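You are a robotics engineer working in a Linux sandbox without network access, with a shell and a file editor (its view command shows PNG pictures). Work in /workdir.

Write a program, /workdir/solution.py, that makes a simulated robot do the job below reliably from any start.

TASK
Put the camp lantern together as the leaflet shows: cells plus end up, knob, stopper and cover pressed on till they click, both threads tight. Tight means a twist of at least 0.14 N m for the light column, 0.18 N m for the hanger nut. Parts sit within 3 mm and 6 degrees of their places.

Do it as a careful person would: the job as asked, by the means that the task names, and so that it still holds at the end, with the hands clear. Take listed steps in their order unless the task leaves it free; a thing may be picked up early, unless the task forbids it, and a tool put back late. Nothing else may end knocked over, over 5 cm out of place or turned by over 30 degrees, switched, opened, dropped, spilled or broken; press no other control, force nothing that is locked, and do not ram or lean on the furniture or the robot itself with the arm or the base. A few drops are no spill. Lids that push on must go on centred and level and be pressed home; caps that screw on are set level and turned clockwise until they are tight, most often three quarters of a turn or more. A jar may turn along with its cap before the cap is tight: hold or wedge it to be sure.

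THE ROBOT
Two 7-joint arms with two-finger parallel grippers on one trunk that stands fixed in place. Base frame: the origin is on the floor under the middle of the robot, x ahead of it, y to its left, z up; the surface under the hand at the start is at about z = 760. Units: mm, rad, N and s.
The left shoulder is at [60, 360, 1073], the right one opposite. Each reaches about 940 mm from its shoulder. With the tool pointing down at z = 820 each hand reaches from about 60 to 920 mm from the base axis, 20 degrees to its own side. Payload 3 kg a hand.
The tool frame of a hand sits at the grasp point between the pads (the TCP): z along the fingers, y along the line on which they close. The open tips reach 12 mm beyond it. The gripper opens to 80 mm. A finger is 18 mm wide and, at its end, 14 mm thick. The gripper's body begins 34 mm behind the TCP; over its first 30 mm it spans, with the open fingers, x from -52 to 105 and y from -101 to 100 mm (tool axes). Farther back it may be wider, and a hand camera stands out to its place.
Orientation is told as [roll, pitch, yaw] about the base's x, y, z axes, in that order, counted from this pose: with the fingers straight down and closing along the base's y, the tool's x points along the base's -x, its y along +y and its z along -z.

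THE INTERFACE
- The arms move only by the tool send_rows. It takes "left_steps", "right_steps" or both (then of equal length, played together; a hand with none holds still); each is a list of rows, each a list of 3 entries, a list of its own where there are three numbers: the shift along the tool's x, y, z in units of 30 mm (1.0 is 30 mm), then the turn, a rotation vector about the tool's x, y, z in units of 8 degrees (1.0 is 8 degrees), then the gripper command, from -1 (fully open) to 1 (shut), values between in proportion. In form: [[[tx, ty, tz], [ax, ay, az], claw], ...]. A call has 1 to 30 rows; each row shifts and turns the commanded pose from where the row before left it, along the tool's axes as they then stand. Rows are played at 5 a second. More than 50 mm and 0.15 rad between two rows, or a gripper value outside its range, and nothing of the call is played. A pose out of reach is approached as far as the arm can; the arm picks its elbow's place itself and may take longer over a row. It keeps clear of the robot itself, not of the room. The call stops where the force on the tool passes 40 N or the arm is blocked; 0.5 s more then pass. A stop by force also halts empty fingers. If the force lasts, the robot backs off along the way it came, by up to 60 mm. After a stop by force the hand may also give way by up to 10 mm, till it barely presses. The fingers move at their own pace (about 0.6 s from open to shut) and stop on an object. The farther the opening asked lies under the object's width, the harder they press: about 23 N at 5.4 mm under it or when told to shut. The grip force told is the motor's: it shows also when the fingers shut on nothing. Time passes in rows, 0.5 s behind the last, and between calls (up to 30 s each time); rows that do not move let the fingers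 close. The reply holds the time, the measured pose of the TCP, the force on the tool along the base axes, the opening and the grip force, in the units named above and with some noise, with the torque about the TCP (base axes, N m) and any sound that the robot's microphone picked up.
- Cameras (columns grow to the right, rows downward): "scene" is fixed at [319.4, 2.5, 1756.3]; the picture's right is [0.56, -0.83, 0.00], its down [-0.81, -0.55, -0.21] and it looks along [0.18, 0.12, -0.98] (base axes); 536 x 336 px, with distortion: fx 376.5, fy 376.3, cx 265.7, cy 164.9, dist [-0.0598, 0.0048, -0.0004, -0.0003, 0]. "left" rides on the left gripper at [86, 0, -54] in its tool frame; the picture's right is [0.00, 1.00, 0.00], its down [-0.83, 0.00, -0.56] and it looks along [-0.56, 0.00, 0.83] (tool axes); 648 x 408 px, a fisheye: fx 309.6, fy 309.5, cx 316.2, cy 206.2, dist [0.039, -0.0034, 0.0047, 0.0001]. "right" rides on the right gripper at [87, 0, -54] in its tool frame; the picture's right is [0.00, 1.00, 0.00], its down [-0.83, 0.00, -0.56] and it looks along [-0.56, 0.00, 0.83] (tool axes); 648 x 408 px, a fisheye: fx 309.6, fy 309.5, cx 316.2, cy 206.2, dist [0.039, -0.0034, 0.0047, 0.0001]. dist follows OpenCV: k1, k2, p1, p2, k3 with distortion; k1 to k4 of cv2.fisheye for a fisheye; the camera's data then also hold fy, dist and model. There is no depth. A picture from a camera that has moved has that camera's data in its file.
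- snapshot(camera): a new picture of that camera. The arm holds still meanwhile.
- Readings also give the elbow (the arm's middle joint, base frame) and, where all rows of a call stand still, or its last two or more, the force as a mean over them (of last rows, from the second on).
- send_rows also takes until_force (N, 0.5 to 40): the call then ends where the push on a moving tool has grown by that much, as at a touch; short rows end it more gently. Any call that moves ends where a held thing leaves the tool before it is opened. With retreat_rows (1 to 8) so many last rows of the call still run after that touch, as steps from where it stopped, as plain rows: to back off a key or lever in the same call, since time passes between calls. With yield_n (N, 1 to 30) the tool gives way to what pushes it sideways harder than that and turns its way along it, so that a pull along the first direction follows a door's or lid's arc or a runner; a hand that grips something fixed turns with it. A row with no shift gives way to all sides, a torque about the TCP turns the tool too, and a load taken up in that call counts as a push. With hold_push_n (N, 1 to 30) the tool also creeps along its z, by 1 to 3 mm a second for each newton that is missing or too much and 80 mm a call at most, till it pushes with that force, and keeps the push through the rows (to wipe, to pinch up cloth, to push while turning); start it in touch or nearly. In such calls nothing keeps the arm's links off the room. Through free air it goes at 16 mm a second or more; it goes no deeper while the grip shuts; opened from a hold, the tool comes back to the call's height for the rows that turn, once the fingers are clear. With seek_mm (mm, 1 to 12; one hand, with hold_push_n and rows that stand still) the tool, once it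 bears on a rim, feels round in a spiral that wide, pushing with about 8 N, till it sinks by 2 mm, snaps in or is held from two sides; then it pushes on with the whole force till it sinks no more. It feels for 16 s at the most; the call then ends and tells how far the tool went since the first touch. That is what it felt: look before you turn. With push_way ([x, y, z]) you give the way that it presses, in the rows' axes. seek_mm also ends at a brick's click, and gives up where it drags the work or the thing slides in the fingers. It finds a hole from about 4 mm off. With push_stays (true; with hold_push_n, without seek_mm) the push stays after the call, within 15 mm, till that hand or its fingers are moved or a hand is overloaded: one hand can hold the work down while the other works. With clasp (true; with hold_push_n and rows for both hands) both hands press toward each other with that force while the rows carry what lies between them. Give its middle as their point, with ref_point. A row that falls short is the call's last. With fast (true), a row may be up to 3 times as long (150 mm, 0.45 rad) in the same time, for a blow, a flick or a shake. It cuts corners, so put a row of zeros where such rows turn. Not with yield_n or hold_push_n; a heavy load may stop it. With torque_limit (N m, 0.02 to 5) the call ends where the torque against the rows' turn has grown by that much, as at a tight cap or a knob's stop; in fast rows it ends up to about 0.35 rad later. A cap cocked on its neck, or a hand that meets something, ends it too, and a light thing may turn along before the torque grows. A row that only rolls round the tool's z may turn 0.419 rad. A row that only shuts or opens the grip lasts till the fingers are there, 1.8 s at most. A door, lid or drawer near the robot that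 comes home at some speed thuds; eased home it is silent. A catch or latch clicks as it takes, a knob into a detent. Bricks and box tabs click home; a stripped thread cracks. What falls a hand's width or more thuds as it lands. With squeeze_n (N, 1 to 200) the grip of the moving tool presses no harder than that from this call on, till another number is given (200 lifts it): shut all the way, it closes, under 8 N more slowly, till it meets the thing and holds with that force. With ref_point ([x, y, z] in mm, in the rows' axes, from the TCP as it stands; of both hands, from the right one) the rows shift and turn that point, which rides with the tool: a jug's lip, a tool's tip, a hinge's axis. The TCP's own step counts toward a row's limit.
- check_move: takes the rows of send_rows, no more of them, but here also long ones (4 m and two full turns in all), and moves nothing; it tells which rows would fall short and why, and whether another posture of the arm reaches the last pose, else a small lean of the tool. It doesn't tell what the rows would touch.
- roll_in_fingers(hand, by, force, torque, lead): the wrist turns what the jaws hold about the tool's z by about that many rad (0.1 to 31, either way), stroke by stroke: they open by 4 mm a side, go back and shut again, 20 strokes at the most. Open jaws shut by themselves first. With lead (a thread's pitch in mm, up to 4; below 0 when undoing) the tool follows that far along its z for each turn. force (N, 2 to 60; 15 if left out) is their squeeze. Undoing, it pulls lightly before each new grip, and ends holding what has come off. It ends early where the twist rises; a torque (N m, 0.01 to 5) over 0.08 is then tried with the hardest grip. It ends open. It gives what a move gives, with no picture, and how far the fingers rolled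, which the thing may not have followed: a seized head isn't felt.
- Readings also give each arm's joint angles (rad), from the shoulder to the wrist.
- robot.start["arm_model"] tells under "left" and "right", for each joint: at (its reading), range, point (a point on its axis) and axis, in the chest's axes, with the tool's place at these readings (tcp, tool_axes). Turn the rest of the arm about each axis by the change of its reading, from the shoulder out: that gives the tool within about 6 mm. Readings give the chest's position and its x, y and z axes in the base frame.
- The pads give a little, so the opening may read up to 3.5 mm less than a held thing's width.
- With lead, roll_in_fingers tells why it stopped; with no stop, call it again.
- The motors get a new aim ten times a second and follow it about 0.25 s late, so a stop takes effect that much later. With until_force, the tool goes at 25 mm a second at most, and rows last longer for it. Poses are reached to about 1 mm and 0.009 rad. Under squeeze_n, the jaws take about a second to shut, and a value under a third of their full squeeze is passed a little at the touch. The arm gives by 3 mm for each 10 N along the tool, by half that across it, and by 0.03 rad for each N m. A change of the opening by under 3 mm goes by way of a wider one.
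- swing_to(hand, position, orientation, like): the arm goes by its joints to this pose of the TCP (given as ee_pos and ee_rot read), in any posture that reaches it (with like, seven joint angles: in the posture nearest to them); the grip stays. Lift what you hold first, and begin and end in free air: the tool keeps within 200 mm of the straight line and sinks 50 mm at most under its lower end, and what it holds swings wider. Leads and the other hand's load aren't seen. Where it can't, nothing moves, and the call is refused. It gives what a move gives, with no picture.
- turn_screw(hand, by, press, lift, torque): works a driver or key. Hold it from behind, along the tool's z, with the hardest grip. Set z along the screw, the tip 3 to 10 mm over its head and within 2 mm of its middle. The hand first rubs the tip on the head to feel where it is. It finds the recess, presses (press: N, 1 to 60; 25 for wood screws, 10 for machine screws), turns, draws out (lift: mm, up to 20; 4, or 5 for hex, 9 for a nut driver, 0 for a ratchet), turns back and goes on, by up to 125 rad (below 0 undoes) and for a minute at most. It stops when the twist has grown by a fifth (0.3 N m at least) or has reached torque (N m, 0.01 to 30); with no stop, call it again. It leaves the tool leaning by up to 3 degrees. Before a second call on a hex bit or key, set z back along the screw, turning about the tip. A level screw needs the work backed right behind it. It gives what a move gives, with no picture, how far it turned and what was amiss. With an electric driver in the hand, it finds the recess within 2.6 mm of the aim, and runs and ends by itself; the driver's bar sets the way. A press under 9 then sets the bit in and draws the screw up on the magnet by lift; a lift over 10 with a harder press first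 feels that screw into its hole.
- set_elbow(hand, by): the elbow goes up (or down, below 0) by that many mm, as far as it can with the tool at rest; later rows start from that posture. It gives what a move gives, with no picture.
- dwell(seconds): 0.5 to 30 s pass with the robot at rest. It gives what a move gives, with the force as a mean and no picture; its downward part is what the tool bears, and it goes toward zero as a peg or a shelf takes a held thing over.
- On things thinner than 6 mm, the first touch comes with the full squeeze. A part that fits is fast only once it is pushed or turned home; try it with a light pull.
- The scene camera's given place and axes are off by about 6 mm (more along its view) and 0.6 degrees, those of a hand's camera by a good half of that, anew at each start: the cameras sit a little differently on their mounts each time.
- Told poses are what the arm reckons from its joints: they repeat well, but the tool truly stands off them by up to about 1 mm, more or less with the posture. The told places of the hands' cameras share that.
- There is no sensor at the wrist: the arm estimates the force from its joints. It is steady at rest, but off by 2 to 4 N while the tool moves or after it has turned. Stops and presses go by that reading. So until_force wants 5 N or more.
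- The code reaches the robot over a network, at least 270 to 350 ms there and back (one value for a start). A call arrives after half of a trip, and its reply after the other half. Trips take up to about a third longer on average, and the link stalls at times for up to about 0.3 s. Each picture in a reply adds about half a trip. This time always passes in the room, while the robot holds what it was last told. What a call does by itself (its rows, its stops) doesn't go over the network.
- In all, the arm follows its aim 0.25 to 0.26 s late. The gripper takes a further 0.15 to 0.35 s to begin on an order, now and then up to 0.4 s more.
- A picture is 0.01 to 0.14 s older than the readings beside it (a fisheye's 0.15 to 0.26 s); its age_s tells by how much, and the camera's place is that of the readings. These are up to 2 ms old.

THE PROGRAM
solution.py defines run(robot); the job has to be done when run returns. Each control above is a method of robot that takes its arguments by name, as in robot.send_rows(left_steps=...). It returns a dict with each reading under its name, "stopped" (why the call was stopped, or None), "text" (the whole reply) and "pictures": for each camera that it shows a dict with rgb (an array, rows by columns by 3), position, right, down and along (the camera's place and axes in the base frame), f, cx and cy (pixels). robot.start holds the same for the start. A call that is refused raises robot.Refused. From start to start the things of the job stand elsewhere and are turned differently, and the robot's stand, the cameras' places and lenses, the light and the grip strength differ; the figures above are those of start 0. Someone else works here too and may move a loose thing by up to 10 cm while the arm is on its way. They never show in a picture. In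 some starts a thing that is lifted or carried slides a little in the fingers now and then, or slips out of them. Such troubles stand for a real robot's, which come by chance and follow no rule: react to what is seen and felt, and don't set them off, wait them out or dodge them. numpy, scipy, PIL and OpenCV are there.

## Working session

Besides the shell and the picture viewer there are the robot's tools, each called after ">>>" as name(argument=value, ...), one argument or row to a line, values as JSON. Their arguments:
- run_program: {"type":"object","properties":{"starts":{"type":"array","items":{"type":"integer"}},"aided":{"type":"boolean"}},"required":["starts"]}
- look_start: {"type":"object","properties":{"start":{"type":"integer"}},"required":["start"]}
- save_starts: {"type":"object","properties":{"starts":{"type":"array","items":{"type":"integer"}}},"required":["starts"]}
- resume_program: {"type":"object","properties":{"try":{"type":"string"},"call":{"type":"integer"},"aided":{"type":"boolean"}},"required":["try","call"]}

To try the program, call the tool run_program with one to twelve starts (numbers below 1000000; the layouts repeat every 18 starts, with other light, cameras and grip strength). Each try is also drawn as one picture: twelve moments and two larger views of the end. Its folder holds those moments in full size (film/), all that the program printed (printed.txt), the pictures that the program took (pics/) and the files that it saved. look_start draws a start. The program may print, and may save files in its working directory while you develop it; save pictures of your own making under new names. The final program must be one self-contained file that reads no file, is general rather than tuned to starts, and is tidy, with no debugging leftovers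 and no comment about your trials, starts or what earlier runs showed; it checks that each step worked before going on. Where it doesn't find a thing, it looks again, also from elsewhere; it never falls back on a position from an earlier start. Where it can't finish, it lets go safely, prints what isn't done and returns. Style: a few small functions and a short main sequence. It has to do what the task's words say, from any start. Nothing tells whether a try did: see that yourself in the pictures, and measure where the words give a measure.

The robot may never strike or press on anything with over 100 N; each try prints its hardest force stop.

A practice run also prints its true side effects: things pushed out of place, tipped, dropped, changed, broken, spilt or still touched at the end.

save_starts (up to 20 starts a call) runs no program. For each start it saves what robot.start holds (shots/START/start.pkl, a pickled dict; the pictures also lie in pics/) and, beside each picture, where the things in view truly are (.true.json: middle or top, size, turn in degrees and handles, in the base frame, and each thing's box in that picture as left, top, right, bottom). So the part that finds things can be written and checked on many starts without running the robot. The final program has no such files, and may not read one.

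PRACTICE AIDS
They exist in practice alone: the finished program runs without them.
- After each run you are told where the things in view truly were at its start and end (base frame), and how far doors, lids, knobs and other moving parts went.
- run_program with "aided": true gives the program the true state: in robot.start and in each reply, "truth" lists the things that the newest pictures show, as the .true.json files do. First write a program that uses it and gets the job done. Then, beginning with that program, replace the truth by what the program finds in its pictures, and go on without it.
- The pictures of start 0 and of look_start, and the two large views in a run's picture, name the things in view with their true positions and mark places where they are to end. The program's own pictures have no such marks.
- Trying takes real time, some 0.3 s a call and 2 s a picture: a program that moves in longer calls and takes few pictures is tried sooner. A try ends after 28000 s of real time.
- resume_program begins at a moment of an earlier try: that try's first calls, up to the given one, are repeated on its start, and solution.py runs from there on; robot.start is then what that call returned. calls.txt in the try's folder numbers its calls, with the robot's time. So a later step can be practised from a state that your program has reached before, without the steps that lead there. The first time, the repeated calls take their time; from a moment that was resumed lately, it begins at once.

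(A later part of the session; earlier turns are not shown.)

```bash
cd /workdir && cat src/g_bench.py src/h_work.py src/i_main.py
```

```text
# ---------------------------------------------------------------- the bench

class Bench:
    """The arms, and what is known of the things before them."""

    def __init__(self, robot):
        self.sounds, self.working = [], None
        self.arms = [Arm(robot, side, self.sounds) for side in ("left", "right")]
        self.ground, self.mat, self.racks = np.full(CELLS, MAT + 110, np.float32), None, None
        self.lantern, self.loose, self.done, self.slack = None, [], 0, False
        self.surveys, self.ghosts, self.grips = 0, [], {}

    @property
    def sprung(self):
        """Whether a catch has come open, to judge by the last sound."""
        return self.sounds[-1:] == ["pop"]

    def count_in(self, more):
        """Count one more part as put in, or one less."""
        self.done += more
        self.lantern.shape = lantern_shape(LEAFLET[:self.done])
        self.slack = more > 0 and LEAFLET[self.done - 1].hold == "thread"
        if more < 0 and LEAFLET[self.done].hold == "click":
            self.sounds.clear()

    def parts(self, but=None):
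        return [part for part in (self.lantern, *self.loose) if part not in (None, but)]

    def relief(self, but=None):
        return Relief(self.ground, self.parts(but))


def fly(bench, arm, goal):
    """Go to a pose over the top of all that is on the way."""
    points = hand_points(round(arm.width))
    if arm.part:
        points = np.vstack([points, apply(arm.held, hull_of(arm.part.shape))])
    way = np.array([arm.pose] + arm.path(arm.pose, goal, 36))
    floor = way[:, 2, 3] + bench.relief(but=arm.part).rise(way, points, 18) + 25
    heights = np.maximum(way[:, 2, 3], ndimage.maximum_filter1d(floor, 3))
    way[:, 2, 3] = np.minimum(np.maximum.accumulate(heights), np.maximum.accumulate(heights[::-1])[::-1])
    arm.move(way[0], *way, way[-1], goal)


def travel(bench, arm, goal):
    """Go to a pose, with the other arm out of the way."""
    for other in bench.arms:
        if other is not arm and norm(place_of(other.pose) - place_of(other.rest)) > 20:
            fly(bench, other, other.rest)
    bench.working = arm
    fly(bench, arm, goal)


def peek(bench, arm, point, headings, pitch=0, distance=190, subject=None):
    """Look at a point from one of the headings, as nearly as reach and room allow."""
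    options = list(product(enumerate(headings), (0, -12, -24, -36, 15)))
    poses = np.array([sight(point, heading, pitch + more, distance) for (_, heading), more in options])
    lifts = (bench.relief().rise(poses, hand_points(80), 18) + 25).clip(0)
    poses[:, 2, 3] += lifts
    costs = arm.effort(poses) / 2 + lifts / 80 + [rank / 4 + abs(more) / 30 for (rank, _), more in options]
    for k, eye in enumerate(apply(poses, [CAMERA])[:, 0]) if subject else ():
        corners = apply(subject.pose, hull_of(subject.shape))[::3]
        costs[k] += 3 * np.any([screened(solids, apply(inv(pose), eye), apply(inv(pose), corners))
                                for solids, pose in screens_of(bench.parts(but=subject))], 0).mean()
    if not np.isfinite(costs.min()):
        return []
    arm.claw = -1.0
    travel(bench, arm, poses[costs.argmin()])
    return [arm.look()]


def calibrate(bench, arm, part, views):
    """Find how the camera sits on its mount, from views all round a large part."""
    point, close = apply(part.pose, part.shape.solids[0].z1 * UP), []
    for heading, pitch in ((100, 0), (35, 25), (-30, -5), (-100, 15)):
        heading = arm.easy_heading(point) + heading * arm.sign
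        close += peek(bench, arm, point, (heading, heading - 20, heading + 20), pitch, 200)
    if len(close) < 3 or fit_mount(part.shape, part.pose, close + views).support < 0.6:
        arm.mount[:] = np.eye(4)
        raise Trouble(f"the {arm.side} camera could not be calibrated on the {part.name}")
    arm.calibrated = True


def take_stock(bench, views, names):
    """Find the lantern and the loose parts of these kinds. True if none is missing."""
    scan, parts, complete = Scan(views), [], True
    for name in names:
        count = sum(step.name == name for step in LEAFLET[bench.done:]) + (name == "base")
        shape = lantern_shape(LEAFLET[:bench.done]) if name == "base" else SHAPES[name]
        last_seen = [part.pose for part in bench.parts() if part.name == name and part not in bench.ghosts]
        found = scan.find(name, shape, count, parts, "rod" in names and name != "base", last_seen) if count else []
        found.sort(key=lambda entry: 0.1 * sum(ghost.name == name and norm(ghost.middle - entry[1].middle) < 10
                                               for ghost in bench.ghosts) - entry[0])
        parts += [part for _, part in found[:count]]
        complete &= len(found) >= count
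    for part in parts:
        part.pose = straightened(part.shape, part.pose)
    bench.lantern = next((part for part in parts if part.name == "base"), None)
    bench.loose = [part for part in parts if part is not bench.lantern]
    bench.mat = scan.mat
    if "rod" in names:
        slim = [part for part in parts if part.name in ("cell", "rod")]
        bench.racks = grown(heights_of(slim), 12) > 0 if bench.racks is None else bench.racks
        bench.ground = scan.ground(parts)
    return complete


def sweep(bench, arm):
    """Views of an arm's half of the bench, each time from other places."""
    x, y, heading = ((0, 0, 0), (70, 40, 25), (-60, 70, -25), (40, -50, 0))[bench.surveys % 4]
    spots = [(690, 300), (690, 60), (460, 60), (460, 300)]
    return [view for ahead, aside in spots
            for view in peek(bench, arm, (ahead + x, 30 + arm.sign * (aside + y), MAT), (heading * arm.sign, 0), 12, 340)]


def survey(bench):
    """Look over the whole bench and find everything; look again from elsewhere while something is missing."""
    views = []
    for _ in range(3):
        for arm in sorted(bench.arms, key=lambda arm: arm is not bench.working):
            views += sweep(bench, arm)
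        bench.surveys += 1
        if not all(arm.calibrated for arm in bench.arms):
            take_stock(bench, views, ("cover", "base", "roof"))
            for arm in bench.arms[::-1]:
                if not arm.calibrated and bench.parts():
                    part = min(bench.parts(), key=lambda part: norm(part.middle - [520, 300 * arm.sign, MAT]) + 400 * (part is bench.lantern))
                    calibrate(bench, arm, part, [view for view in views if view.mount is arm.mount])
        if take_stock(bench, views, KINDS):
            break
    if not bench.lantern:
        raise Trouble("the lantern's base is not in sight")


def best_attitude(bench, part, views, screens):
    """From afar the stopper looks much the same whichever side is up: try all sides on the close views."""
    shape, spot = part.shape, shift(*part.middle[:2], MAT if bench.mat[cell_of(part.middle)] else TABLE)
    poses = [search(shape, spot @ pose, views, spot, grid(7.5, 7.5, 0, 0, 0, 0, pitch=1.5), screens)
             for upright in (True, False) for pose in attitudes(part.name, shape, upright)]
    poses.sort(key=lambda pose: -evidence(shape, pose, views, screens))
    poses = [locate(Part(part.name, shape, pose), views, screens, 3) for pose in [part.pose] + poses[:6]]
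    return max(poses, key=lambda pose: evidence(shape, pose, views, screens))


def is_reversed(cell, views, screens):
    """Whether the views show a cell's ends the other way round than its pose. Only the minus end is purple."""
    vote = 0
    for view, (z, side) in product(views, ((0, -1), (height_of(cell.shape), 1))):
        ring = apply(cell.pose, outline(disc(3.5, z), 2.0)[0] + z * UP)
        facing = side * cell.pose[:3, 2] @ unit(place_of(view.pose) - ring.mean(0))
        if facing > 0.3 and view.shows(ring, screens).all():
            red, green, blue = np.log(sample(view.rgb, view.project(ring)[None])[0] + 8).T
            vote += side * facing * np.sign(np.median((red + blue) / 2 - green) - 0.12)
    return vote > 0


def measure(bench, part, views):
    """Fit a loose part to close views of it."""
    shape, screens = part.shape, screens_of(bench.parts(but=part))
    pose = best_attitude(bench, part, views, screens) if part.name == "stopper" else locate(part, views, screens, 7.5)
    pose = straightened(shape, pose)
    spread = [3, 3, 3, 1, 1, 3] if lean_of(pose) > 0.5 else [3, 3, 0.25, 0.02, 0.02, 3]
    pose = refine(shape, pose, views, shift(*apply(pose, height_of(shape) / 2 * UP)), spread, screens).pose
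    if evidence(shape, pose, views, screens) < 0.15:
        bench.ghosts.append(part)
        raise Trouble(f"the {part.name} is not where it was seen")
    period = KINDS[part.name].period
    spin = step_of(inv(part.pose) @ pose)[5]
    part.pose = pose @ turn(z=(wrap(spin, period) if period > 15 else 0) - spin)
    if part.name == "cell" and is_reversed(part, views, screens):
        part.pose = part.pose @ shift(z=height_of(shape)) @ turn(x=180)


def track(bench, views):
    """Fit the lantern to close views of it. It may have been pushed or turned a little."""
    lantern, fits = bench.lantern, []
    screens = screens_of(part for part in bench.loose if part is not bench.working.part)
    for spin in (0, -8, 8, -16, 16, -24, -32, -40, -48, -56):
        pose = lantern.pose @ turn(z=spin)
        fits.append(refit(lantern.shape, pose, views, pose, [3, 3, 1, 0.02, 0.02, 3], screens, grid(7.5, 7.5, 3, 0, 0, 4.5, pitch=1.5)))
        if fits[-1].support > 0.6:
            break
    best = max(fits, key=lambda fit: fit.support)
    if best.support < 0.45:
        raise Trouble("the lantern is not where it was seen")
    lantern.pose = best.pose


def check_hold(bench, arm, view):
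    """Measure how the held part sits in the fingers. It may have slid or swung."""
    part, pose = arm.part, arm.pose @ arm.held
    axes, across = arm.pose.copy(), arm.pose[:3, 1]
    axes[:3, 2] = unit(pose[:3, 2] - across * (across @ pose[:3, 2]))
    axes[:3, 0] = np.cross(across, axes[:3, 2])
    swing = np.ptp(hull_of(part.shape), axis=0).max() / 45
    spin = 3 if part.name in ("cover", "roof") else 0.5
    fit = refit(part.shape, pose, [view], axes, [0.35, 0.3, 1, 0.3, swing, spin], screens_of(bench.parts(but=part)),
                grid(0, 0, 9, 0, 0, spin), grid(0, 0, 9, 0, 9, spin), grid(4, 0, 9, 0, 9, spin))
    arm.held = inv(arm.pose) @ fit.pose
    view.screens.append((part.shape.solids, fit.pose))


# ---------------------------------------------------------------- the work

THREAD_TRAVEL, STROKE = 4.2, 285
# How high a threaded part is held, the twist that counts as tight (N m), and a grip (N) that slips at well over that.
THREADS = {"column": (69, 0.14, 24), "nut": (19, 0.18, 19)}
# The parts by which the lantern can be pressed together.
PRESSERS = ("knob", "stopper", "cover", "globe", "roof")


def take(bench, plan):
    """Look at a part from two sides, grip it and lift it. False if the look shows that the plan must change."""
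    arm, part, opening = plan.arm, plan.part, opening_for(plan.part.name)
    tool = part.pose @ plan.grip
    side = -np.sign(arm.roll(tool) or 1)
    views = peek(bench, arm, part.middle, heading_of(tool) + side * np.array([65, -65, 95, -95, 40, -40]), subject=part)
    if not part.upright:
        views += peek(bench, arm, part.middle, bearing(part.pose[:2, 2]) + np.array([0, 180, 25, 205, -25, 155]), -20, subject=part)
    height = max(bench.relief().rise(tool, hand_points(width), 18) for width in (80, 10)) + 20
    travel(bench, arm, shift(z=height) @ tool)
    measure(bench, part, views + [arm.look()])
    tool, turned = part.pose @ plan.grip, norm(step_of(inv(tool) @ part.pose @ plan.grip)[3:])
    if turned > 20 or not np.isfinite(bench.relief(but=part).crowding(tool[None], opening)[0] + arm.effort(tool)):
        return False
    arm.claw = 1 - opening / 40
    arm.move(shift(z=height - 8) @ tool)
    arm.move(shift(z=height - 12) @ tool)
    if not arm.feel(tool, 9) and arm.pose[2, 3] > tool[2, 3] + 3:
        arm.failed.append(tool)
        raise Trouble(f"the hand met something on its way to the {part.name}")
    arm.part = part
    arm.shut()
    arm.held = nudge(step_of(inv(arm.pose) @ tool) * [1, 0, 1, 0, 1, 0]) @ inv(plan.grip)
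    arm.rise(24, stride=8)
    return True


def offset(arm, seat):
    """Where the held part is, seen from its seat."""
    return place_of(inv(seat) @ arm.pose @ arm.held)


def line_up(arm, seat, height):
    """Bring the held part to rest just so high over its seat."""
    for more in (2, 1, 0.5, 0):
        arm.move(seat @ shift(z=height + more) @ inv(arm.held), stride=10)
        if norm(offset(arm, seat)[:2]) < 0.3:
            break


def enter(arm, seat, guide, depth, on_rim):
    """Lower the held part into its guide, down to a depth over its seat.
    Each time that it lands on the rim, try next where the guide is then likeliest to be."""
    spots, misses, height = grid(3, 3, 0, 0, 0, 0, pitch=0.25)[:, :3], [], guide + 1.5
    for count in range(18):
        hope = np.exp(-norm(spots, axis=1) ** 2 / 2.5)
        for miss in misses:
            hope *= 1 - 0.9 * np.exp(-norm((spots + place_of(seat - miss @ arm.held))[:, :2], axis=1) ** 2 / 0.6)
        aim = shift(*spots[hope.argmax()]) @ seat
        line_up(arm, aim, height)
        for force in (5, 8):
            arm.feel(aim @ shift(z=depth) @ inv(arm.held), force, stride=4)
            if offset(arm, aim)[2] < max(depth, 0) + 1.8:
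                return
            if offset(arm, aim)[2] > guide - 3:
                break
        misses.append(arm.pose)
        seat = on_rim() if count % 4 == 0 else seat
        height = offset(arm, seat)[2] + 2.5
        arm.rise(5, stride=8)
    arm.failed.append(seat @ inv(arm.held))
    arm.rise(guide + 5, stride=8)
    raise Trouble(f"the {arm.part.name} does not go in")


def click(bench, arm):
    """Press till the catch is heard, if need be once more from higher up, then ease off to a light push."""
    for count in range(14):
        if bench.sounds[-1:] == ["snap"] or (arm.push > 18 and count > 6):
            break
        arm.rise(9 if arm.push > 18 else -1.5, stride=5)
    arm.rise(0.3 * (arm.push - 3))
    return bench.sounds[-1:] == ["snap"]


def let_go(bench, arm, name):
    """Open the fingers, rise clear and look back."""
    arm.part = None
    arm.open(opening_for(name))
    clear = bench.relief().rise(arm.pose, hand_points(80), 18) + 30
    arm.move(shift(z=15) @ arm.pose, stride=8)
    arm.rise(max(clear, 70) - 15)
    arm.open(80)
    return arm.look()


def inspect(bench, arm, view):
    """How high over its seat the newest part is. If it is not there, it no longer counts as put in."""
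    step, lantern, views = LEAFLET[bench.done - 1], bench.lantern, [view]
    shape, heights = SHAPES[step.name], np.outer(np.arange(-2, step.guide + 3, 0.5), [0, 0, 1, 0, 0, 0])
    for _ in range(2):
        track(bench, views)
        seat = lantern.pose @ step.seat
        screens = [(lantern_shape(LEAFLET[:bench.done - 1]).solids, lantern.pose), *screens_of(bench.loose)]
        pose = refit(shape, seat, views, seat, [0.5, 0.5, 2, 0.5, 0.5, 1], screens, heights).pose
        if evidence(shape, pose, views, screens) > 0.1:
            return (inv(seat) @ pose)[2, 3]
        views += peek(bench, arm, place_of(seat), heading_of(arm.pose) + np.array([60, -60, 100, -100]))
    bench.count_in(-1)
    raise Trouble(f"the {step.name} is not in its place")


def fit(bench, plan, step):
    """Bring the held part to its seat, press it home if it clicks, let go and check it."""
    arm, part, lantern = plan.arm, plan.part, bench.lantern
    place, lift, views = inv(lantern.pose) @ plan.goal, lift_for(bench, step), []

    def sight_in():
        views.append(arm.look())
        check_hold(bench, arm, views[-1])
        track(bench, views[-2:])
        return lantern.pose @ place

    travel(bench, arm, hover_pose(part.name, plan.goal @ inv(arm.held), lift))
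    seat = sight_in()
    arm.move(seat @ shift(z=lift) @ inv(arm.held), stride=25)
    arm.feel(seat @ shift(z=step.guide + 5) @ inv(arm.held), 9)
    if step.hold == "click":
        bench.sounds.clear()
    enter(arm, sight_in(), step.guide, {"click": 0.5, "weight": -1.2, "thread": THREAD_TRAVEL + 0.2}[step.hold], sight_in)
    if step.hold == "click" and not click(bench, arm):
        bench.sounds.clear()
        raise Trouble(f"the {part.name} does not click")
    if step.name in PRESSERS and bench.sprung:
        click(bench, arm)
    bench.loose.remove(part)
    bench.count_in(1)
    bench.grips[step.name] = arm, place @ plan.grip
    height = inspect(bench, arm, let_go(bench, arm, step.name))
    if height > 2.5 + THREAD_TRAVEL * bench.slack:
        print(f"The {part.name} is not home yet.")
        part.pose = lantern.pose @ place @ shift(z=height)
        bench.loose.append(part)
        bench.count_in(-1)


def revisit(bench, arm, name, grip):
    """Look at the lantern and bring the open fingers round one of its parts. `grip` is in the lantern's frame."""
    arm.claw = -1.0
    travel(bench, arm, shift(z=50) @ bench.lantern.pose @ grip)
    track(bench, [arm.look()])
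    arm.open(opening_for(name))
    arm.held = inv(grip)
    if not arm.feel(shift(z=4) @ bench.lantern.pose @ grip, 9) and offset(arm, bench.lantern.pose)[2] > 7:
        raise Trouble(f"the hand met something on its way to the {name}")
    line_up(arm, bench.lantern.pose, -1)


def press_home(bench):
    """Press a catch that has sprung open till it clicks again."""
    name = [step.name for step in LEAFLET[:bench.done] if step.name in PRESSERS][-1]
    arm, grip = bench.grips[name]
    revisit(bench, arm, name, grip)
    arm.shut(5)
    arm.shut()
    clicked = click(bench, arm)
    track(bench, [let_go(bench, arm, name)])
    if not clicked:
        raise Trouble(f"the catch under the {name} does not click")


def mean_twist(arm):
    """The twist on the wrist over a few small clockwise steps."""
    return np.mean([(arm.spin(3.9), arm.twist)[1] for _ in range(6)])


def screw(bench):
    """Run the newest part down its thread with a grip so light that it slips at the end, then twist it tight, slowly."""
    step = LEAFLET[bench.done - 1]
    (height, needed, force), (arm, grip) = THREADS[step.name], bench.grips[step.name]
    revisit(bench, arm, step.name, step.seat @ shift(z=height) @ turn(z=heading_of(grip)) @ FINGERS_DOWN)

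    def reach_back(wrist):
        arm.open(opening_for(step.name))
        arm.spin(arm.wrist - wrist)

    for strokes in (4, 1, 3):
        for _ in range(strokes):
            reach_back(145)
            arm.shut(4.5)
            arm.spin(STROKE)
        reach_back(60)
        idle = mean_twist(arm)
        arm.shut(4.5)
        arm.shut(force)
        arm.rise(-0.8)
        arm.spin(32, pace=4)
        if tight := mean_twist(arm) - idle > 0.6 * needed:
            break
    if inspect(bench, arm, let_go(bench, arm, step.name)) > 2.5 + 3 * bench.sprung or not tight:
        raise Trouble(f"the {step.name} is not tight")
    bench.slack = False


def set_down(bench, arm, goal):
    """Set the held part down at a pose on the bench."""
    part = arm.part
    travel(bench, arm, shift(z=45) @ goal @ inv(arm.held))
    check_hold(bench, arm, arm.look())
    arm.move(shift(z=20) @ goal @ inv(arm.held), stride=15)
    arm.feel(shift(z=-4) @ goal @ inv(arm.held), 5, stride=3)
    part.pose = straightened(part.shape, arm.pose @ arm.held)
    return let_go(bench, arm, part.name)


def draw_base(bench, plan):
    """Set the fingertips into two wells of the base and draw it to a better place."""
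    arm, base = plan.arm, bench.lantern
    views = peek(bench, arm, base.middle, arm.easy_heading(base.middle) + np.array([0, 30, -30]), -12, 220)
    travel(bench, arm, shift(z=70) @ base.pose @ plan.grip)
    base.pose = locate(base, views + [arm.look()], screens_of(bench.loose), 7.5)
    track(bench, views + [arm.look()])
    arm.open(HOOK_OPENING)
    arm.held = inv(plan.grip)
    arm.move(shift(z=12) @ base.pose @ plan.grip, stride=25)
    line_up(arm, base.pose, 5)
    arm.feel(base.pose @ plan.grip, 6, stride=2)
    arm.feel(shift(*plan.goal[:2, 3], base.pose[2, 3]) @ turn(z=bearing(plan.goal[:2, 0])) @ plan.grip, 18)
    base.pose = straightened(base.shape, arm.pose @ arm.held)
    arm.rise(80)
    arm.open(80)
    track(bench, [arm.look()])
# ---------------------------------------------------------------- the job

def left_to_do(bench):
    return ([f"tighten the {LEAFLET[bench.done - 1].name}"] * bench.slack + ["press the catch home"] * bench.sprung
            + [f"put in the {step.name}" for step in LEAFLET[bench.done:]])


def advance(bench):
    """Make one move toward the finished lantern. Round the bare column, the cover is pressed home with the globe."""
    if bench.slack:
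        return screw(bench)
    if bench.sprung and LEAFLET[bench.done - 1].name != "column":
        return press_home(bench)
    step = LEAFLET[bench.done]
    plan = next_move(bench, step)
    if not take(bench, plan):
        return
    if norm(place_of(plan.goal - bench.lantern.pose @ step.seat)) < 1:
        fit(bench, plan, step)
    else:
        measure(bench, plan.part, [set_down(bench, plan.arm, plan.goal)])


def put_away(bench, arm):
    """Set the held part down where it came from, or else on a free spot."""
    part = arm.part
    spots = free_spots(bench, part, [place_of(bench.lantern.pose)])
    goals = np.array([part.pose] + [shift(*spot) @ turn(z=spin) for spot in spots for spin in range(0, 360, 45)])
    tools = goals @ inv(arm.held)
    costs = arm.effort(tools) + bench.relief(but=part).crowding(tools, opening_for(part.name))
    costs[0] = 50 if bench.racks[cell_of(part.middle)] or part.pose[2, 3] > MAT + 20 else 0
    set_down(bench, arm, goals[costs.argmin()])


def back_off(bench):
    """Put away what a hand holds, and lift both hands clear."""
    for arm in bench.arms:
        with suppress(Trouble):
            if arm.part:
                put_away(bench, arm)
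        with suppress(Trouble):
            if arm.part:
                arm.feel(shift(z=-300) @ arm.pose, 6)
            arm.part = None
            arm.open(arm.width + 8)
            fly(bench, arm, arm.rest)


def run(robot):
    bench, troubles, known = Bench(robot), 0, False
    for _ in range(4 * len(LEAFLET)):
        try:
            if not known:
                survey(bench)
                known = True
                if bench.done == 0 and troubles < 3 and (plan := plan_drawing(bench)).arm:
                    draw_base(bench, plan)
            advance(bench)
        except Trouble as trouble:
            print(f"Trouble: {trouble}.")
            troubles, known = troubles + 1, False
            back_off(bench)
        if not left_to_do(bench) or troubles > 7:
            break
    back_off(bench)
    print("Not done: " + ", ".join(left_to_do(bench)) if left_to_do(bench) else "The lantern is put together.")
```

>>> run_program(
  starts=[39,43,38,53],
)

```text
start 39: the program ran to its end; ended at 1447 s after 869 calls; force stops 0; side effects: none; picture: runs/035_start39/film.png
truly, at the start (base frame, mm): lantern base middle [601.0, 95.0, 785.0], turned 8.0 degrees; purple cell middle [642.0, 347.0, 799.0], turned -90.0 degrees; purple cell middle [642.0, 309.0, 799.0], turned -90.0 degrees; purple cell middle [686.0, 234.0, 799.0], turned 135.0 degrees; purple cell middle [727.0, 102.0, 778.0], turned 113.0 degrees; frosted globe middle [364.0, 54.0, 802.0], turned -156.0 degrees; guard rod middle [642.0, -33.0, 808.0], turned -90.0 degrees; guard rod middle [642.0, -71.0, 808.0], turned -90.0 degrees; guard rod middle [642.0, -109.0, 808.0], turned -90.0 degrees; guard rod middle [642.0, -147.0, 808.0], turned -90.0 degrees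; lantern roof middle [508.0, -219.0, 778.0], turned -90.0 degrees; dimmer knob middle [397.0, -122.0, 774.0], turned 2.0 degrees; port stopper middle [544.0, -2.0, 776.0], turned -78.0 degrees; battery cover middle [500.0, 357.0, 802.0], turned 93.0 degrees; light column middle [463.0, -16.0, 813.0], turned -110.0 degrees; hanger nut middle [561.0, -78.0, 783.0], turned 166.0 degrees
truly, at the end (base frame, mm): lantern base middle [601.0, 101.0, 785.0], turned 0.0 degrees; frosted globe middle [601.0, 117.0, 891.0], turned -51.0 degrees; guard rod middle [569.0, 151.0, 885.0], turned -46.0 degrees; guard rod middle [633.0, 84.0, 885.0], turned -153.0 degrees; guard rod middle [567.0, 85.0, 885.0], turned -121.0 degrees; lantern roof middle [601.0, 117.0, 933.0], turned 178.0 degrees; dimmer knob middle [579.0, 54.0, 796.0], turned -87.0 degrees; port stopper middle [623.0, 54.0, 792.0], turned 0.0 degrees; battery cover middle [601.0, 117.0, 832.0], turned 89.0 degrees; hanger nut middle [601.0, 117.0, 962.0], turned -25.0 degrees
rt [ 0.1  0.2 -0.8] F [ 1.1 -0.2  0. ]
[780 1287s]   hold roof tip moved [0.2 0.8 0.5] turn [-0.4 -0.5 -0.5] sup 0.87 w 33.2 
[780 1287s]   track [599.4 115.4 765.3] y4.1 l0.1 moved [-0.1 -0.  -0.1  0.   0.  -0.1] sup 0.72 
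[782 1290s]   feel 9 free short [-0.2  1.3  0.2] F [0.8 0.9 0.7]
[783 1290s]   hold roof tip moved [-0.6  0.2  0.5] turn [-0.1  0.1 -0.1] sup 0.85 w 33.2 
[783 1290s]   track [599.5 115.3 765.2] y4.0 l0.1 moved [ 0.1 -0.  -0.   0.   0.  -0. ] sup 0.74 
[787 1296s]   lined [-0.4 -0.  35.1]
[788 1298s]   feel 5 TOUCH short [-0.3 -0.9 14.6] F [-0.3  0.8 -0.1]
[789 1300s]   feel 8 free short [-0.  -0.3  0.7] F [ 0.4 -1.5  0.2]
[794 1305s]   track [599.4 115.7 764.9] y4.2 l0.1 moved [-0.1  0.4 -0.4 -0.  -0.   0.2] sup 0.73 
[794 1305s]   inspect roof height 0.0 ev 0.31 sup 0.79 
[794 1305s] === step 14 nut: nut [560.5 -77.3 766. ] y0.1 l0.0 left tilt 0 -> [599.2 115.5 943.9] y-145.8 l0.1 cost 0.8 (0s)
[798 1313s]   measure nut [561.3 -77.8 766.1] y0.1 l0.0 moved [ 0.8 -0.5  0.1 -0.  -0.   0. ] ev 0.33 
[801 1319s]   feel 9 free short [ 0.1 -0.1 -0.5] F [-0.1  0.5  1. ]
[805 1328s]   hold nut tip moved [0.1 0.4 2. ] turn [-0.   0.3  0. ] sup 0.48 w 26.6 
[805 1328s]   track [599.3 115.5 765. ] y4.2 l0.1 moved [-0.1 -0.3  0.1 -0.  -0.   0. ] sup 0.68 
[807 1331s]   feel 9 free short [ 0.1 -0.3  0.5] F [-1.3  0.  -0.6]
[808 1331s]   hold nut tip moved [ 0.2 -0.1 -0.4] turn [ 0.   0.4 -0. ] sup 0.48 w 26.6 
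[808 1331s]   track [599.3 115.5 765. ] y4.2 l0.1 moved [-0.   0.1 -0.  -0.  -0.  -0. ] sup 0.66 
[812 1336s]   lined [-0.5  0.1 10.5]
[813 1338s]   feel 5 free short [-1.1 -0.3  0.3] F [0.6 0.8 0.7]
[818 1344s]   track [599.3 116.1 765. ] y4.2 l0.1 moved [ 0.1  0.6  0.1  0.  -0.  -0. ] sup 0.66 
[818 1344s]   inspect nut height 4.3 ev 0.29 sup 0.82 
[818 1344s] === screw
[820 1346s]   track [599.3 115.8 765.1] y4.2 l0.1 moved [-0.  -0.3  0.   0.  -0.  -0. ] sup 0.62 
[822 1351s]   feel 9 free short [ 0.1 -0.1 -0.2] F [-0.4  0.4  0.9]
[826 1355s]   lined [ 0.8  0.2 -2. ]
[829 1362s]    STOPPED stopped in row 3 (left hand): the held thing left the tool; the commanded pose is now the measured one
[850 1415s]   twist 0.050 wrist 33 N 0.1 push -1.5
[858 1429s]    HEARD pop
[859 1430s]    HEARD snap
[860 1431s]   twist 0.260 wrist -20 N 17.1 push -0.3
[865 1438s]   track [601.4 117.  765.2] y-1.6 l0.1 moved [ 2.2  1.1  0.1  0.  -0.  -5.7] sup 0.71 
[865 1438s]   inspect nut height 0.6 ev 0.25 sup 0.84 
The lantern is put together.
[869 1447s] end

start 43: the program ran to its end; ended at 278 s after 126 calls; force stops 0; side effects: none; picture: runs/035_start43/film.png
truly, at the start (base frame, mm): lantern base middle [601.0, 124.0, 785.0], turned -172.0 degrees; purple cell middle [642.0, 397.0, 799.0], turned -90.0 degrees; purple cell middle [642.0, 359.0, 799.0], turned -90.0 degrees; purple cell middle [642.0, 321.0, 799.0], turned -90.0 degrees; purple cell middle [623.0, 223.0, 799.0], turned -150.0 degrees; frosted globe middle [489.0, 50.0, 803.0], turned -76.0 degrees; guard rod middle [642.0, 17.0, 808.0], turned -90.0 degrees; guard rod middle [642.0, -21.0, 808.0], turned -90.0 degrees; guard rod middle [642.0, -59.0, 808.0], turned -90.0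 degrees; guard rod middle [642.0, -97.0, 808.0], turned -90.0 degrees; lantern roof middle [495.0, -80.0, 778.0], turned 134.0 degrees; dimmer knob middle [398.0, 85.0, 774.0], turned -141.0 degrees; port stopper middle [347.0, 183.0, 770.0], turned 160.0 degrees; battery cover middle [471.0, 467.0, 802.0], turned 114.0 degrees; light column middle [555.0, 259.0, 813.0], turned 25.0 degrees; hanger nut middle [477.0, 176.0, 783.0], turned -121.0 degrees
truly, at the end (base frame, mm): lantern base middle [601.0, 124.0, 785.0], turned -172.0 degrees; purple cell middle [642.0, 397.0, 799.0], turned -90.0 degrees; purple cell middle [642.0, 359.0, 799.0], turned -90.0 degrees; purple cell middle [642.0, 321.0, 799.0], turned -90.0 degrees; purple cell middle [623.0, 223.0, 799.0], turned -150.0 degrees; frosted globe middle [489.0, 50.0, 803.0], turned -76.0 degrees; guard rod middle [642.0, 17.0, 808.0], turned -90.0 degrees; guard rod middle [642.0, -21.0, 808.0], turned -90.0 degrees; guard rod middle [642.0, -59.0, 808.0], turned -90.0 degrees; guard rod middle [642.0, -97.0, 808.0], turned -90.0 degrees; lantern roof middle [495.0, -80.0, 778.0], turned 134.0 degrees; dimmer knob middle [616.0, 173.0, 796.0], turned -163.0 degrees; port stopper middle [398.0, 117.0, 776.0], turned 0.0 degrees; battery cover middle [471.0, 467.0, 802.0], turned 114.0 degrees; light column middle [555.0, 259.0, 813.0], turned 25.0 degrees; hanger nut middle [477.0, 176.0, 783.0], turned -121.0 degrees
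 tip moved [-0.1  0.  -0.3] turn [ 0.  -0.1 -0. ] sup 0.79 w 18.7 
[49 147s]   track [603.4 106.8 765.4] y-172.4 l0.0 moved [ 0.1  0.  -0.   0.  -0.  -0.1] sup 0.89 
[50 149s]   lined [-0.2  0.2 13.6]
[51 151s]    HEARD snap
[51 151s]   feel 5 TOUCH short [-0.3  0.5  0.8] F [-0.1 -1.   0.7]
[52 152s]   click True push 2.6
[57 158s]   track [603.4 106.8 765.4] y-172.3 l0.0 moved [ 0.  -0.  -0.  -0.   0.   0.2] sup 0.89 
[57 158s]   inspect knob height 1.0 ev 0.24 sup 0.80 
[57 158s] === step 1 stopper: stopper [346.8 185.1 760. ] y166.4 l0.0 left tilt 10 -> [573.1 166.3 780.1] y-172.3 l0.0 cost 5.0 (0s)
[61 166s]   measure stopper [357.2 178.  769.9] y14.7 l92.4 moved [-11.8   4.4   9.9   6.7  92.3  -9.5] ev 0.22 
[61 166s] === step 1 stopper: stopper [357.2 178.  769.9] y14.7 l92.4 left tilt 48 -> [396.1 116.2 767.2] y0.0 l12.0 cost 11.6 (1s)
[67 184s]   measure stopper [356.6 178.3 769.4] y164.4 l89.8 moved [ 0.5 -0.   0.7 -1.2 -2.7  1.9] ev 0.24 
[70 192s]   feel 9 free short [ 0.5 -0.  -0.2] F [0.4 0.2 1. ]
[75 203s]   hold stopper tip moved [ 0.1 -0.1  0.1] turn [0. 0. 0.] sup 0.59 w 13.0 
[77 208s]   feel 5 TOUCH short [ 0.  -0.3  3.8] F [1.1 0.  0. ]
[82 213s]   measure stopper [399.4 115.4 765.9] y0.5 l0.0 moved [ 1.1 -0.5 -0.1  0.   0.   0.3] ev 0.24 
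[82 213s] === step 1 stopper: stopper [399.4 115.4 765.9] y0.5 l0.0 right tilt 0 -> [573.1 166.3 780.1] y7.7 l0.0 cost 4.7 (0s)
[83 218s]    OUT OF REACH
Trouble: the left hand was stopped on its way.
[85 220s]    OUT OF REACH
[88 224s]    OUT OF REACH
Trouble: the left hand was stopped on its way.
[90 227s]    OUT OF REACH
[93 231s]    OUT OF REACH
Trouble: the left hand was stopped on its way.
[95 234s]    OUT OF REACH
[98 238s]    OUT OF REACH
Trouble: the left hand was stopped on its way.
[100 240s]    OUT OF REACH
[103 245s]    OUT OF REACH
Trouble: the left hand was stopped on its way.
[105 247s]    OUT OF REACH
[108 252s]    OUT OF REACH
Trouble: the left hand was stopped on its way.
[110 254s]    OUT OF REACH
[113 259s]    OUT OF REACH
Trouble: the left hand was stopped on its way.
[115 261s]    OUT OF REACH
[118 266s]    OUT OF REACH
Trouble: the left hand was stopped on its way.
[120 269s]    OUT OF REACH
[124 274s]    OUT OF REACH
Not done: put in the stopper, put in the cell, put in the cell, put in the cell, put in the cell, put in the cover, put in the column, put in the globe, put in the rod, put in the rod, put in the rod, put in the rod, put in the roof, put in the nut
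[126 277s] end

start 38: the program ran to its end; ended at 1245 s after 696 calls; force stops 0; side effects: none; picture: runs/035_start38/film.png
truly, at the start (base frame, mm): lantern base middle [775.0, -32.0, 785.0], turned 88.0 degrees; purple cell middle [772.0, 234.0, 799.0], turned 72.0 degrees; purple cell middle [792.0, 159.0, 799.0], turned -90.0 degrees; purple cell middle [792.0, 121.0, 799.0], turned -90.0 degrees; purple cell middle [734.0, -133.0, 799.0], turned -5.0 degrees; frosted globe middle [551.0, -45.0, 803.0], turned -4.0 degrees; guard rod middle [792.0, -183.0, 808.0], turned -90.0 degrees; guard rod middle [792.0, -221.0, 808.0], turned -90.0 degrees; guard rod middle [792.0, -259.0, 808.0], turned -90.0 degrees; guard rod middle [792.0, -297.0, 808.0], turned -90.0 degrees; lantern roof middle [675.0, -307.0, 778.0], turned 99.0 degrees; dimmer knob middle [723.0, -216.0, 774.0], turned -46.0 degrees; port stopper middle [543.0, -119.0, 776.0], turned -107.0 degrees; battery cover middle [672.0, 229.0, 802.0], turned 92.0 degrees; light column middle [686.0, 101.0, 813.0], turned 22.0 degrees; hanger nut middle [553.0, -245.0, 783.0], turned 178.0 degrees
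truly, at the end (base frame, mm): lantern base middle [747.0, -37.0, 785.0], turned 77.0 degrees; frosted globe middle [731.0, -33.0, 891.0], turned -6.0 degrees; guard rod middle [772.0, -9.0, 885.0], turned -44.0 degrees; guard rod middle [756.0, -73.0, 885.0], turned -57.0 degrees; guard rod middle [692.0, -57.0, 885.0], turned -163.0 degrees; guard rod middle [707.0, 7.0, 885.0], turned 122.0 degrees; lantern roof middle [731.0, -33.0, 933.0], turned -104.0 degrees; dimmer knob middle [788.0, -69.0, 796.0], turned -70.0 degrees; port stopper middle [798.0, -26.0, 792.0], turned -104.0 degrees; battery cover middle [732.0, -33.0, 832.0], turned -14.0 degrees; light column middle [732.0, -33.0, 908.0], turned 24.0 degrees; hanger nut middle [732.0, -33.0, 962.0], turned 67.0 degrees
   feel 5 TOUCH short [-0.2 -0.8 28.1] F [ 0.3 -0.9 -1.6]
[607 1086s]   feel 8 TOUCH short [ 0.4  0.2 15.5] F [-0.2  1.3 -1. ]
[608 1086s]   hold roof tip moved [-0.1  0.2 -0.1] turn [-0.   0.1 -0.1] sup 0.72 w 32.6 
[608 1086s]   track [733.6 -35.8 767.3] y83.1 l0.2 moved [ 0.  -0.1  0.4 -0.   0.   0.1] sup 0.68 
[611 1091s]   lined [ 0.1  0.1 16.7]
[612 1093s]   feel 5 TOUCH short [-0.   0.4  1.7] F [-0.7 -1.2  1.9]
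[617 1099s]   track [733.5 -35.7 767.7] y83.0 l0.2 moved [ 0.1  0.1  0.3 -0.   0.  -0.2] sup 0.66 
[617 1099s]   inspect roof height -0.5 ev 0.28 sup 0.76 
[617 1099s] === step 14 nut: nut [ 552.3 -243.6  766. ] y10.0 l0.0 right tilt 0 -> [733.1 -35.9 946.7] y-67.0 l0.2 cost 1.8 (0s)
[621 1107s]   measure nut [ 552.9 -244.3  766.1] y10.0 l0.0 moved [ 0.4 -0.8  0.1 -0.   0.  -0. ] ev 0.28 
[624 1113s]   feel 9 free short [ 0.   0.4 -0.1] F [ 0.9  0.7 -1.8]
[628 1120s]   hold nut tip moved [ 1.1 -0.2 -1.9] turn [ 0.  -0.2 -0. ] sup 0.56 w 26.9 
[628 1120s]   track [731.9 -34.9 767.1] y83.0 l0.2 moved [ 0.6  1.7 -0.6 -0.  -0.   0. ] sup 0.61 
[630 1123s]   feel 9 free short [0.3 0.1 1.1] F [0.7 0.7 1.6]
[631 1123s]   hold nut tip moved [ 0.1 -0.1  0.2] turn [ 0.  -0.3 -0. ] sup 0.53 w 26.9 
[631 1123s]   track [731.6 -34.7 767.3] y83.4 l0.2 moved [ 0.1  0.3  0.2 -0.  -0.   0.4] sup 0.64 
[635 1129s]   lined [-0.2 -0.5 10.6]
[636 1130s]   feel 5 TOUCH short [-0.3 -0.2  4. ] F [ 0.3 -0.5  0. ]
[637 1130s]   hold nut tip moved [ 0.1 -0.  -0.3] turn [-0.  -0.2  0. ] sup 0.48 w 26.9 
[637 1130s]   track [731.5 -34.7 767.3] y83.4 l0.2 moved [-0.   0.1  0.1 -0.  -0.  -0. ] sup 0.65 
[639 1133s]   lined [ 0.1  0.2 13.9]
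[640 1135s]    HEARD pop
[640 1135s]   feel 5 TOUCH short [-0.1 -0.7  0. ] F [0.6 0.7 0.5]
[645 1142s]   track [731.7 -34.1 767.3] y83.5 l0.2 moved [ 0.7 -0.2 -0.1 -0.  -0.   0.1] sup 0.65 
[645 1142s]   inspect nut height 5.4 ev 0.27 sup 0.82 
[645 1142s] === screw
[647 1144s]   track [731.8 -34.2 767. ] y83.4 l0.2 moved [-0.1 -0.1 -0.3 -0.  -0.  -0.1] sup 0.67 
[649 1150s]   feel 9 free short [-0.5  0.4  0.4] F [1.7 0.7 1.5]
[653 1154s]   lined [ 1.1 -0.  -2.5]
[666 1193s]    HEARD snap
[670 1204s]    HEARD pop
[677 1213s]   twist -0.167 wrist 26 N 0.0 push 0.3
[687 1228s]   twist -0.008 wrist -26 N 18.2 push -1.4
[688 1230s]    HEARD snap
[692 1234s]   track [731.1 -33.1 767.4] y76.3 l0.2 moved [ 1.   0.9  0.4  0.  -0.  -7.1] sup 0.66 
[692 1234s]   inspect nut height 1.4 ev 0.26 sup 0.81 
The lantern is put together.
[696 1245s] end

start 53: the program ran to its end; ended at 2215 s after 1144 calls; force stops 0; side effects: none; picture: runs/035_start53/film.png
truly, at the start (base frame, mm): lantern base middle [664.0, 61.0, 785.0], turned -67.0 degrees; purple cell middle [667.0, 330.0, 799.0], turned 90.0 degrees; purple cell middle [692.0, 259.0, 799.0], turned -90.0 degrees; purple cell middle [692.0, 221.0, 799.0], turned -90.0 degrees; purple cell middle [692.0, 183.0, 799.0], turned -90.0 degrees; frosted globe middle [451.0, -29.0, 803.0], turned 115.0 degrees; guard rod middle [692.0, -83.0, 808.0], turned -90.0 degrees; guard rod middle [692.0, -121.0, 808.0], turned -90.0 degrees; guard rod middle [692.0, -159.0, 808.0], turned -90.0 degrees; guard rod middle [692.0, -197.0, 808.0], turned -90.0 degrees; lantern roof middle [587.0, -175.0, 778.0], turned -90.0 degrees; dimmer knob middle [445.0, -138.0, 774.0], turned -170.0 degrees; port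 stopper middle [441.0, 44.0, 776.0], turned 132.0 degrees; battery cover middle [494.0, 352.0, 802.0], turned 142.0 degrees; light column middle [514.0, 43.0, 813.0], turned -33.0 degrees; hanger nut middle [512.0, -257.0, 783.0], turned -40.0 degrees
truly, at the end (base frame, mm): lantern base middle [665.0, 65.0, 785.0], turned -95.0 degrees; frosted globe middle [655.0, 42.0, 894.0], turned 108.0 degrees; guard rod middle [684.0, 5.0, 887.0], turned 161.0 degrees; guard rod middle [690.0, 70.0, 899.0], turned -153.0 degrees; guard rod middle [620.0, 14.0, 876.0], turned -52.0 degrees; guard rod middle [626.0, 77.0, 888.0], turned -144.0 degrees; lantern roof middle [647.0, 35.0, 934.0], turned -10.0 degrees; dimmer knob middle [620.0, 91.0, 796.0], turned 140.0 degrees; port stopper middle [616.0, 47.0, 792.0], turned 85.0 degrees; battery cover middle [666.0, 51.0, 837.0], turned 85.0 degrees; hanger nut middle [642.0, 30.0, 963.0], turned 14.0 degrees
truly, parts that move: calliper slide slides from 0 (shut) to 100 (open) mm: -0 at the start, -0 to -0 on the way, -0 at the end
1.7 767.1] y-77.9 l0.0 moved [-0.3 -0.  -0.1  0.   0.  -0. ] sup 0.69 
[824 1450s]   feel 9 free short [ 0.4 -0.8 -0.1] F [0.5 1.4 1.6]
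[828 1454s]   lined [ 0.5 -0.5 -0.7]
[852 1514s]   twist -0.088 wrist 27 N 0.1 push -0.5
[855 1520s]    HEARD snap
[862 1529s]   twist -0.052 wrist -25 N 15.3 push -1.6
[866 1540s]    HEARD pop
[867 1541s]    HEARD snap
[874 1550s]   twist -0.113 wrist 27 N 0.0 push -0.3
[875 1554s]    HEARD pop
[883 1564s]    HEARD snap
[884 1566s]    HEARD pop
[884 1566s]   twist -0.135 wrist -25 N 14.2 push -1.7
[885 1567s]    HEARD snap
[904 1610s]   twist -0.117 wrist 26 N 0.1 push -0.3
[912 1624s]    HEARD pop
[913 1624s]    HEARD snap
[914 1626s]   twist -0.148 wrist -26 N 16.3 push -1.4
[915 1627s]    HEARD pop
[919 1631s]   track [677.5  70.3 768.6] y-84.3 l0.0 moved [ 1.3 -0.   1.6  0.  -0.  -6.4] sup 0.66 
[919 1631s]   inspect nut height 0.3 ev 0.24 sup 0.81 
Trouble: the nut is not tight.
[940 1676s] stock True 19s cpu
       base [677.1  71.1 766. ] y-84.3 l0.0 0.48
[940 1676s] === screw
[943 1705s]   track [677.7  70.7 767.3] y-87.3 l0.0 moved [ 0.5  0.6  1.3  0.   0.  -3. ] sup 0.67 
[945 1711s]   feel 9 free short [-0.4 -0.6 -0.6] F [0.  0.9 0.1]
[949 1715s]   lined [-0.   0.6 -0.1]
[952 1721s]    HEARD snap
[961 1747s]    HEARD pop
[973 1769s]   twist -0.152 wrist 27 N 0.1 push -1.6
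[975 1774s]    HEARD snap
[976 1775s]    HEARD pop
[983 1787s]    STOPPED stopped in row 1 (right hand): the held thing left the tool; the commanded pose is now the measured one
[983 1787s]   twist -0.227 wrist -25 N 19.9 push -3.0
[995 1809s]   twist -0.165 wrist 27 N 0.0 push -0.8
[1005 1824s]   twist -0.248 wrist -25 N 3.6 push -3.3
[1025 1872s]   twist -0.128 wrist 27 N 0.1 push -1.7
[1035 1888s]   twist -0.313 wrist -25 N 5.0 push -3.1
Trouble: the lantern is not where it was seen.
[1061 1940s] stock True 19s cpu
       base [680.5  66.8 766. ] y-94.7 l0.0 0.21
[1061 1940s] === screw
Trouble: the lantern is not where it was seen.
[1085 2017s] stock True 18s cpu
       base [680.5  65.3 766. ] y-94.5 l0.0 0.21
[1085 2017s] === screw
Trouble: the lantern is not where it was seen.
[1109 2090s] stock True 19s cpu
       base [680.5  65.5 766. ] y-94.8 l0.0 0.26
[1109 2090s] === screw
Trouble: the lantern is not where it was seen.
[1133 2166s] stock True 20s cpu
       base [680.8  65.3 766. ] y-94.6 l0.0 0.21
[1133 2166s] === screw
Trouble: the lantern is not where it was seen.
Not done: tighten the nut, press the catch home
[1144 2215s] end
```

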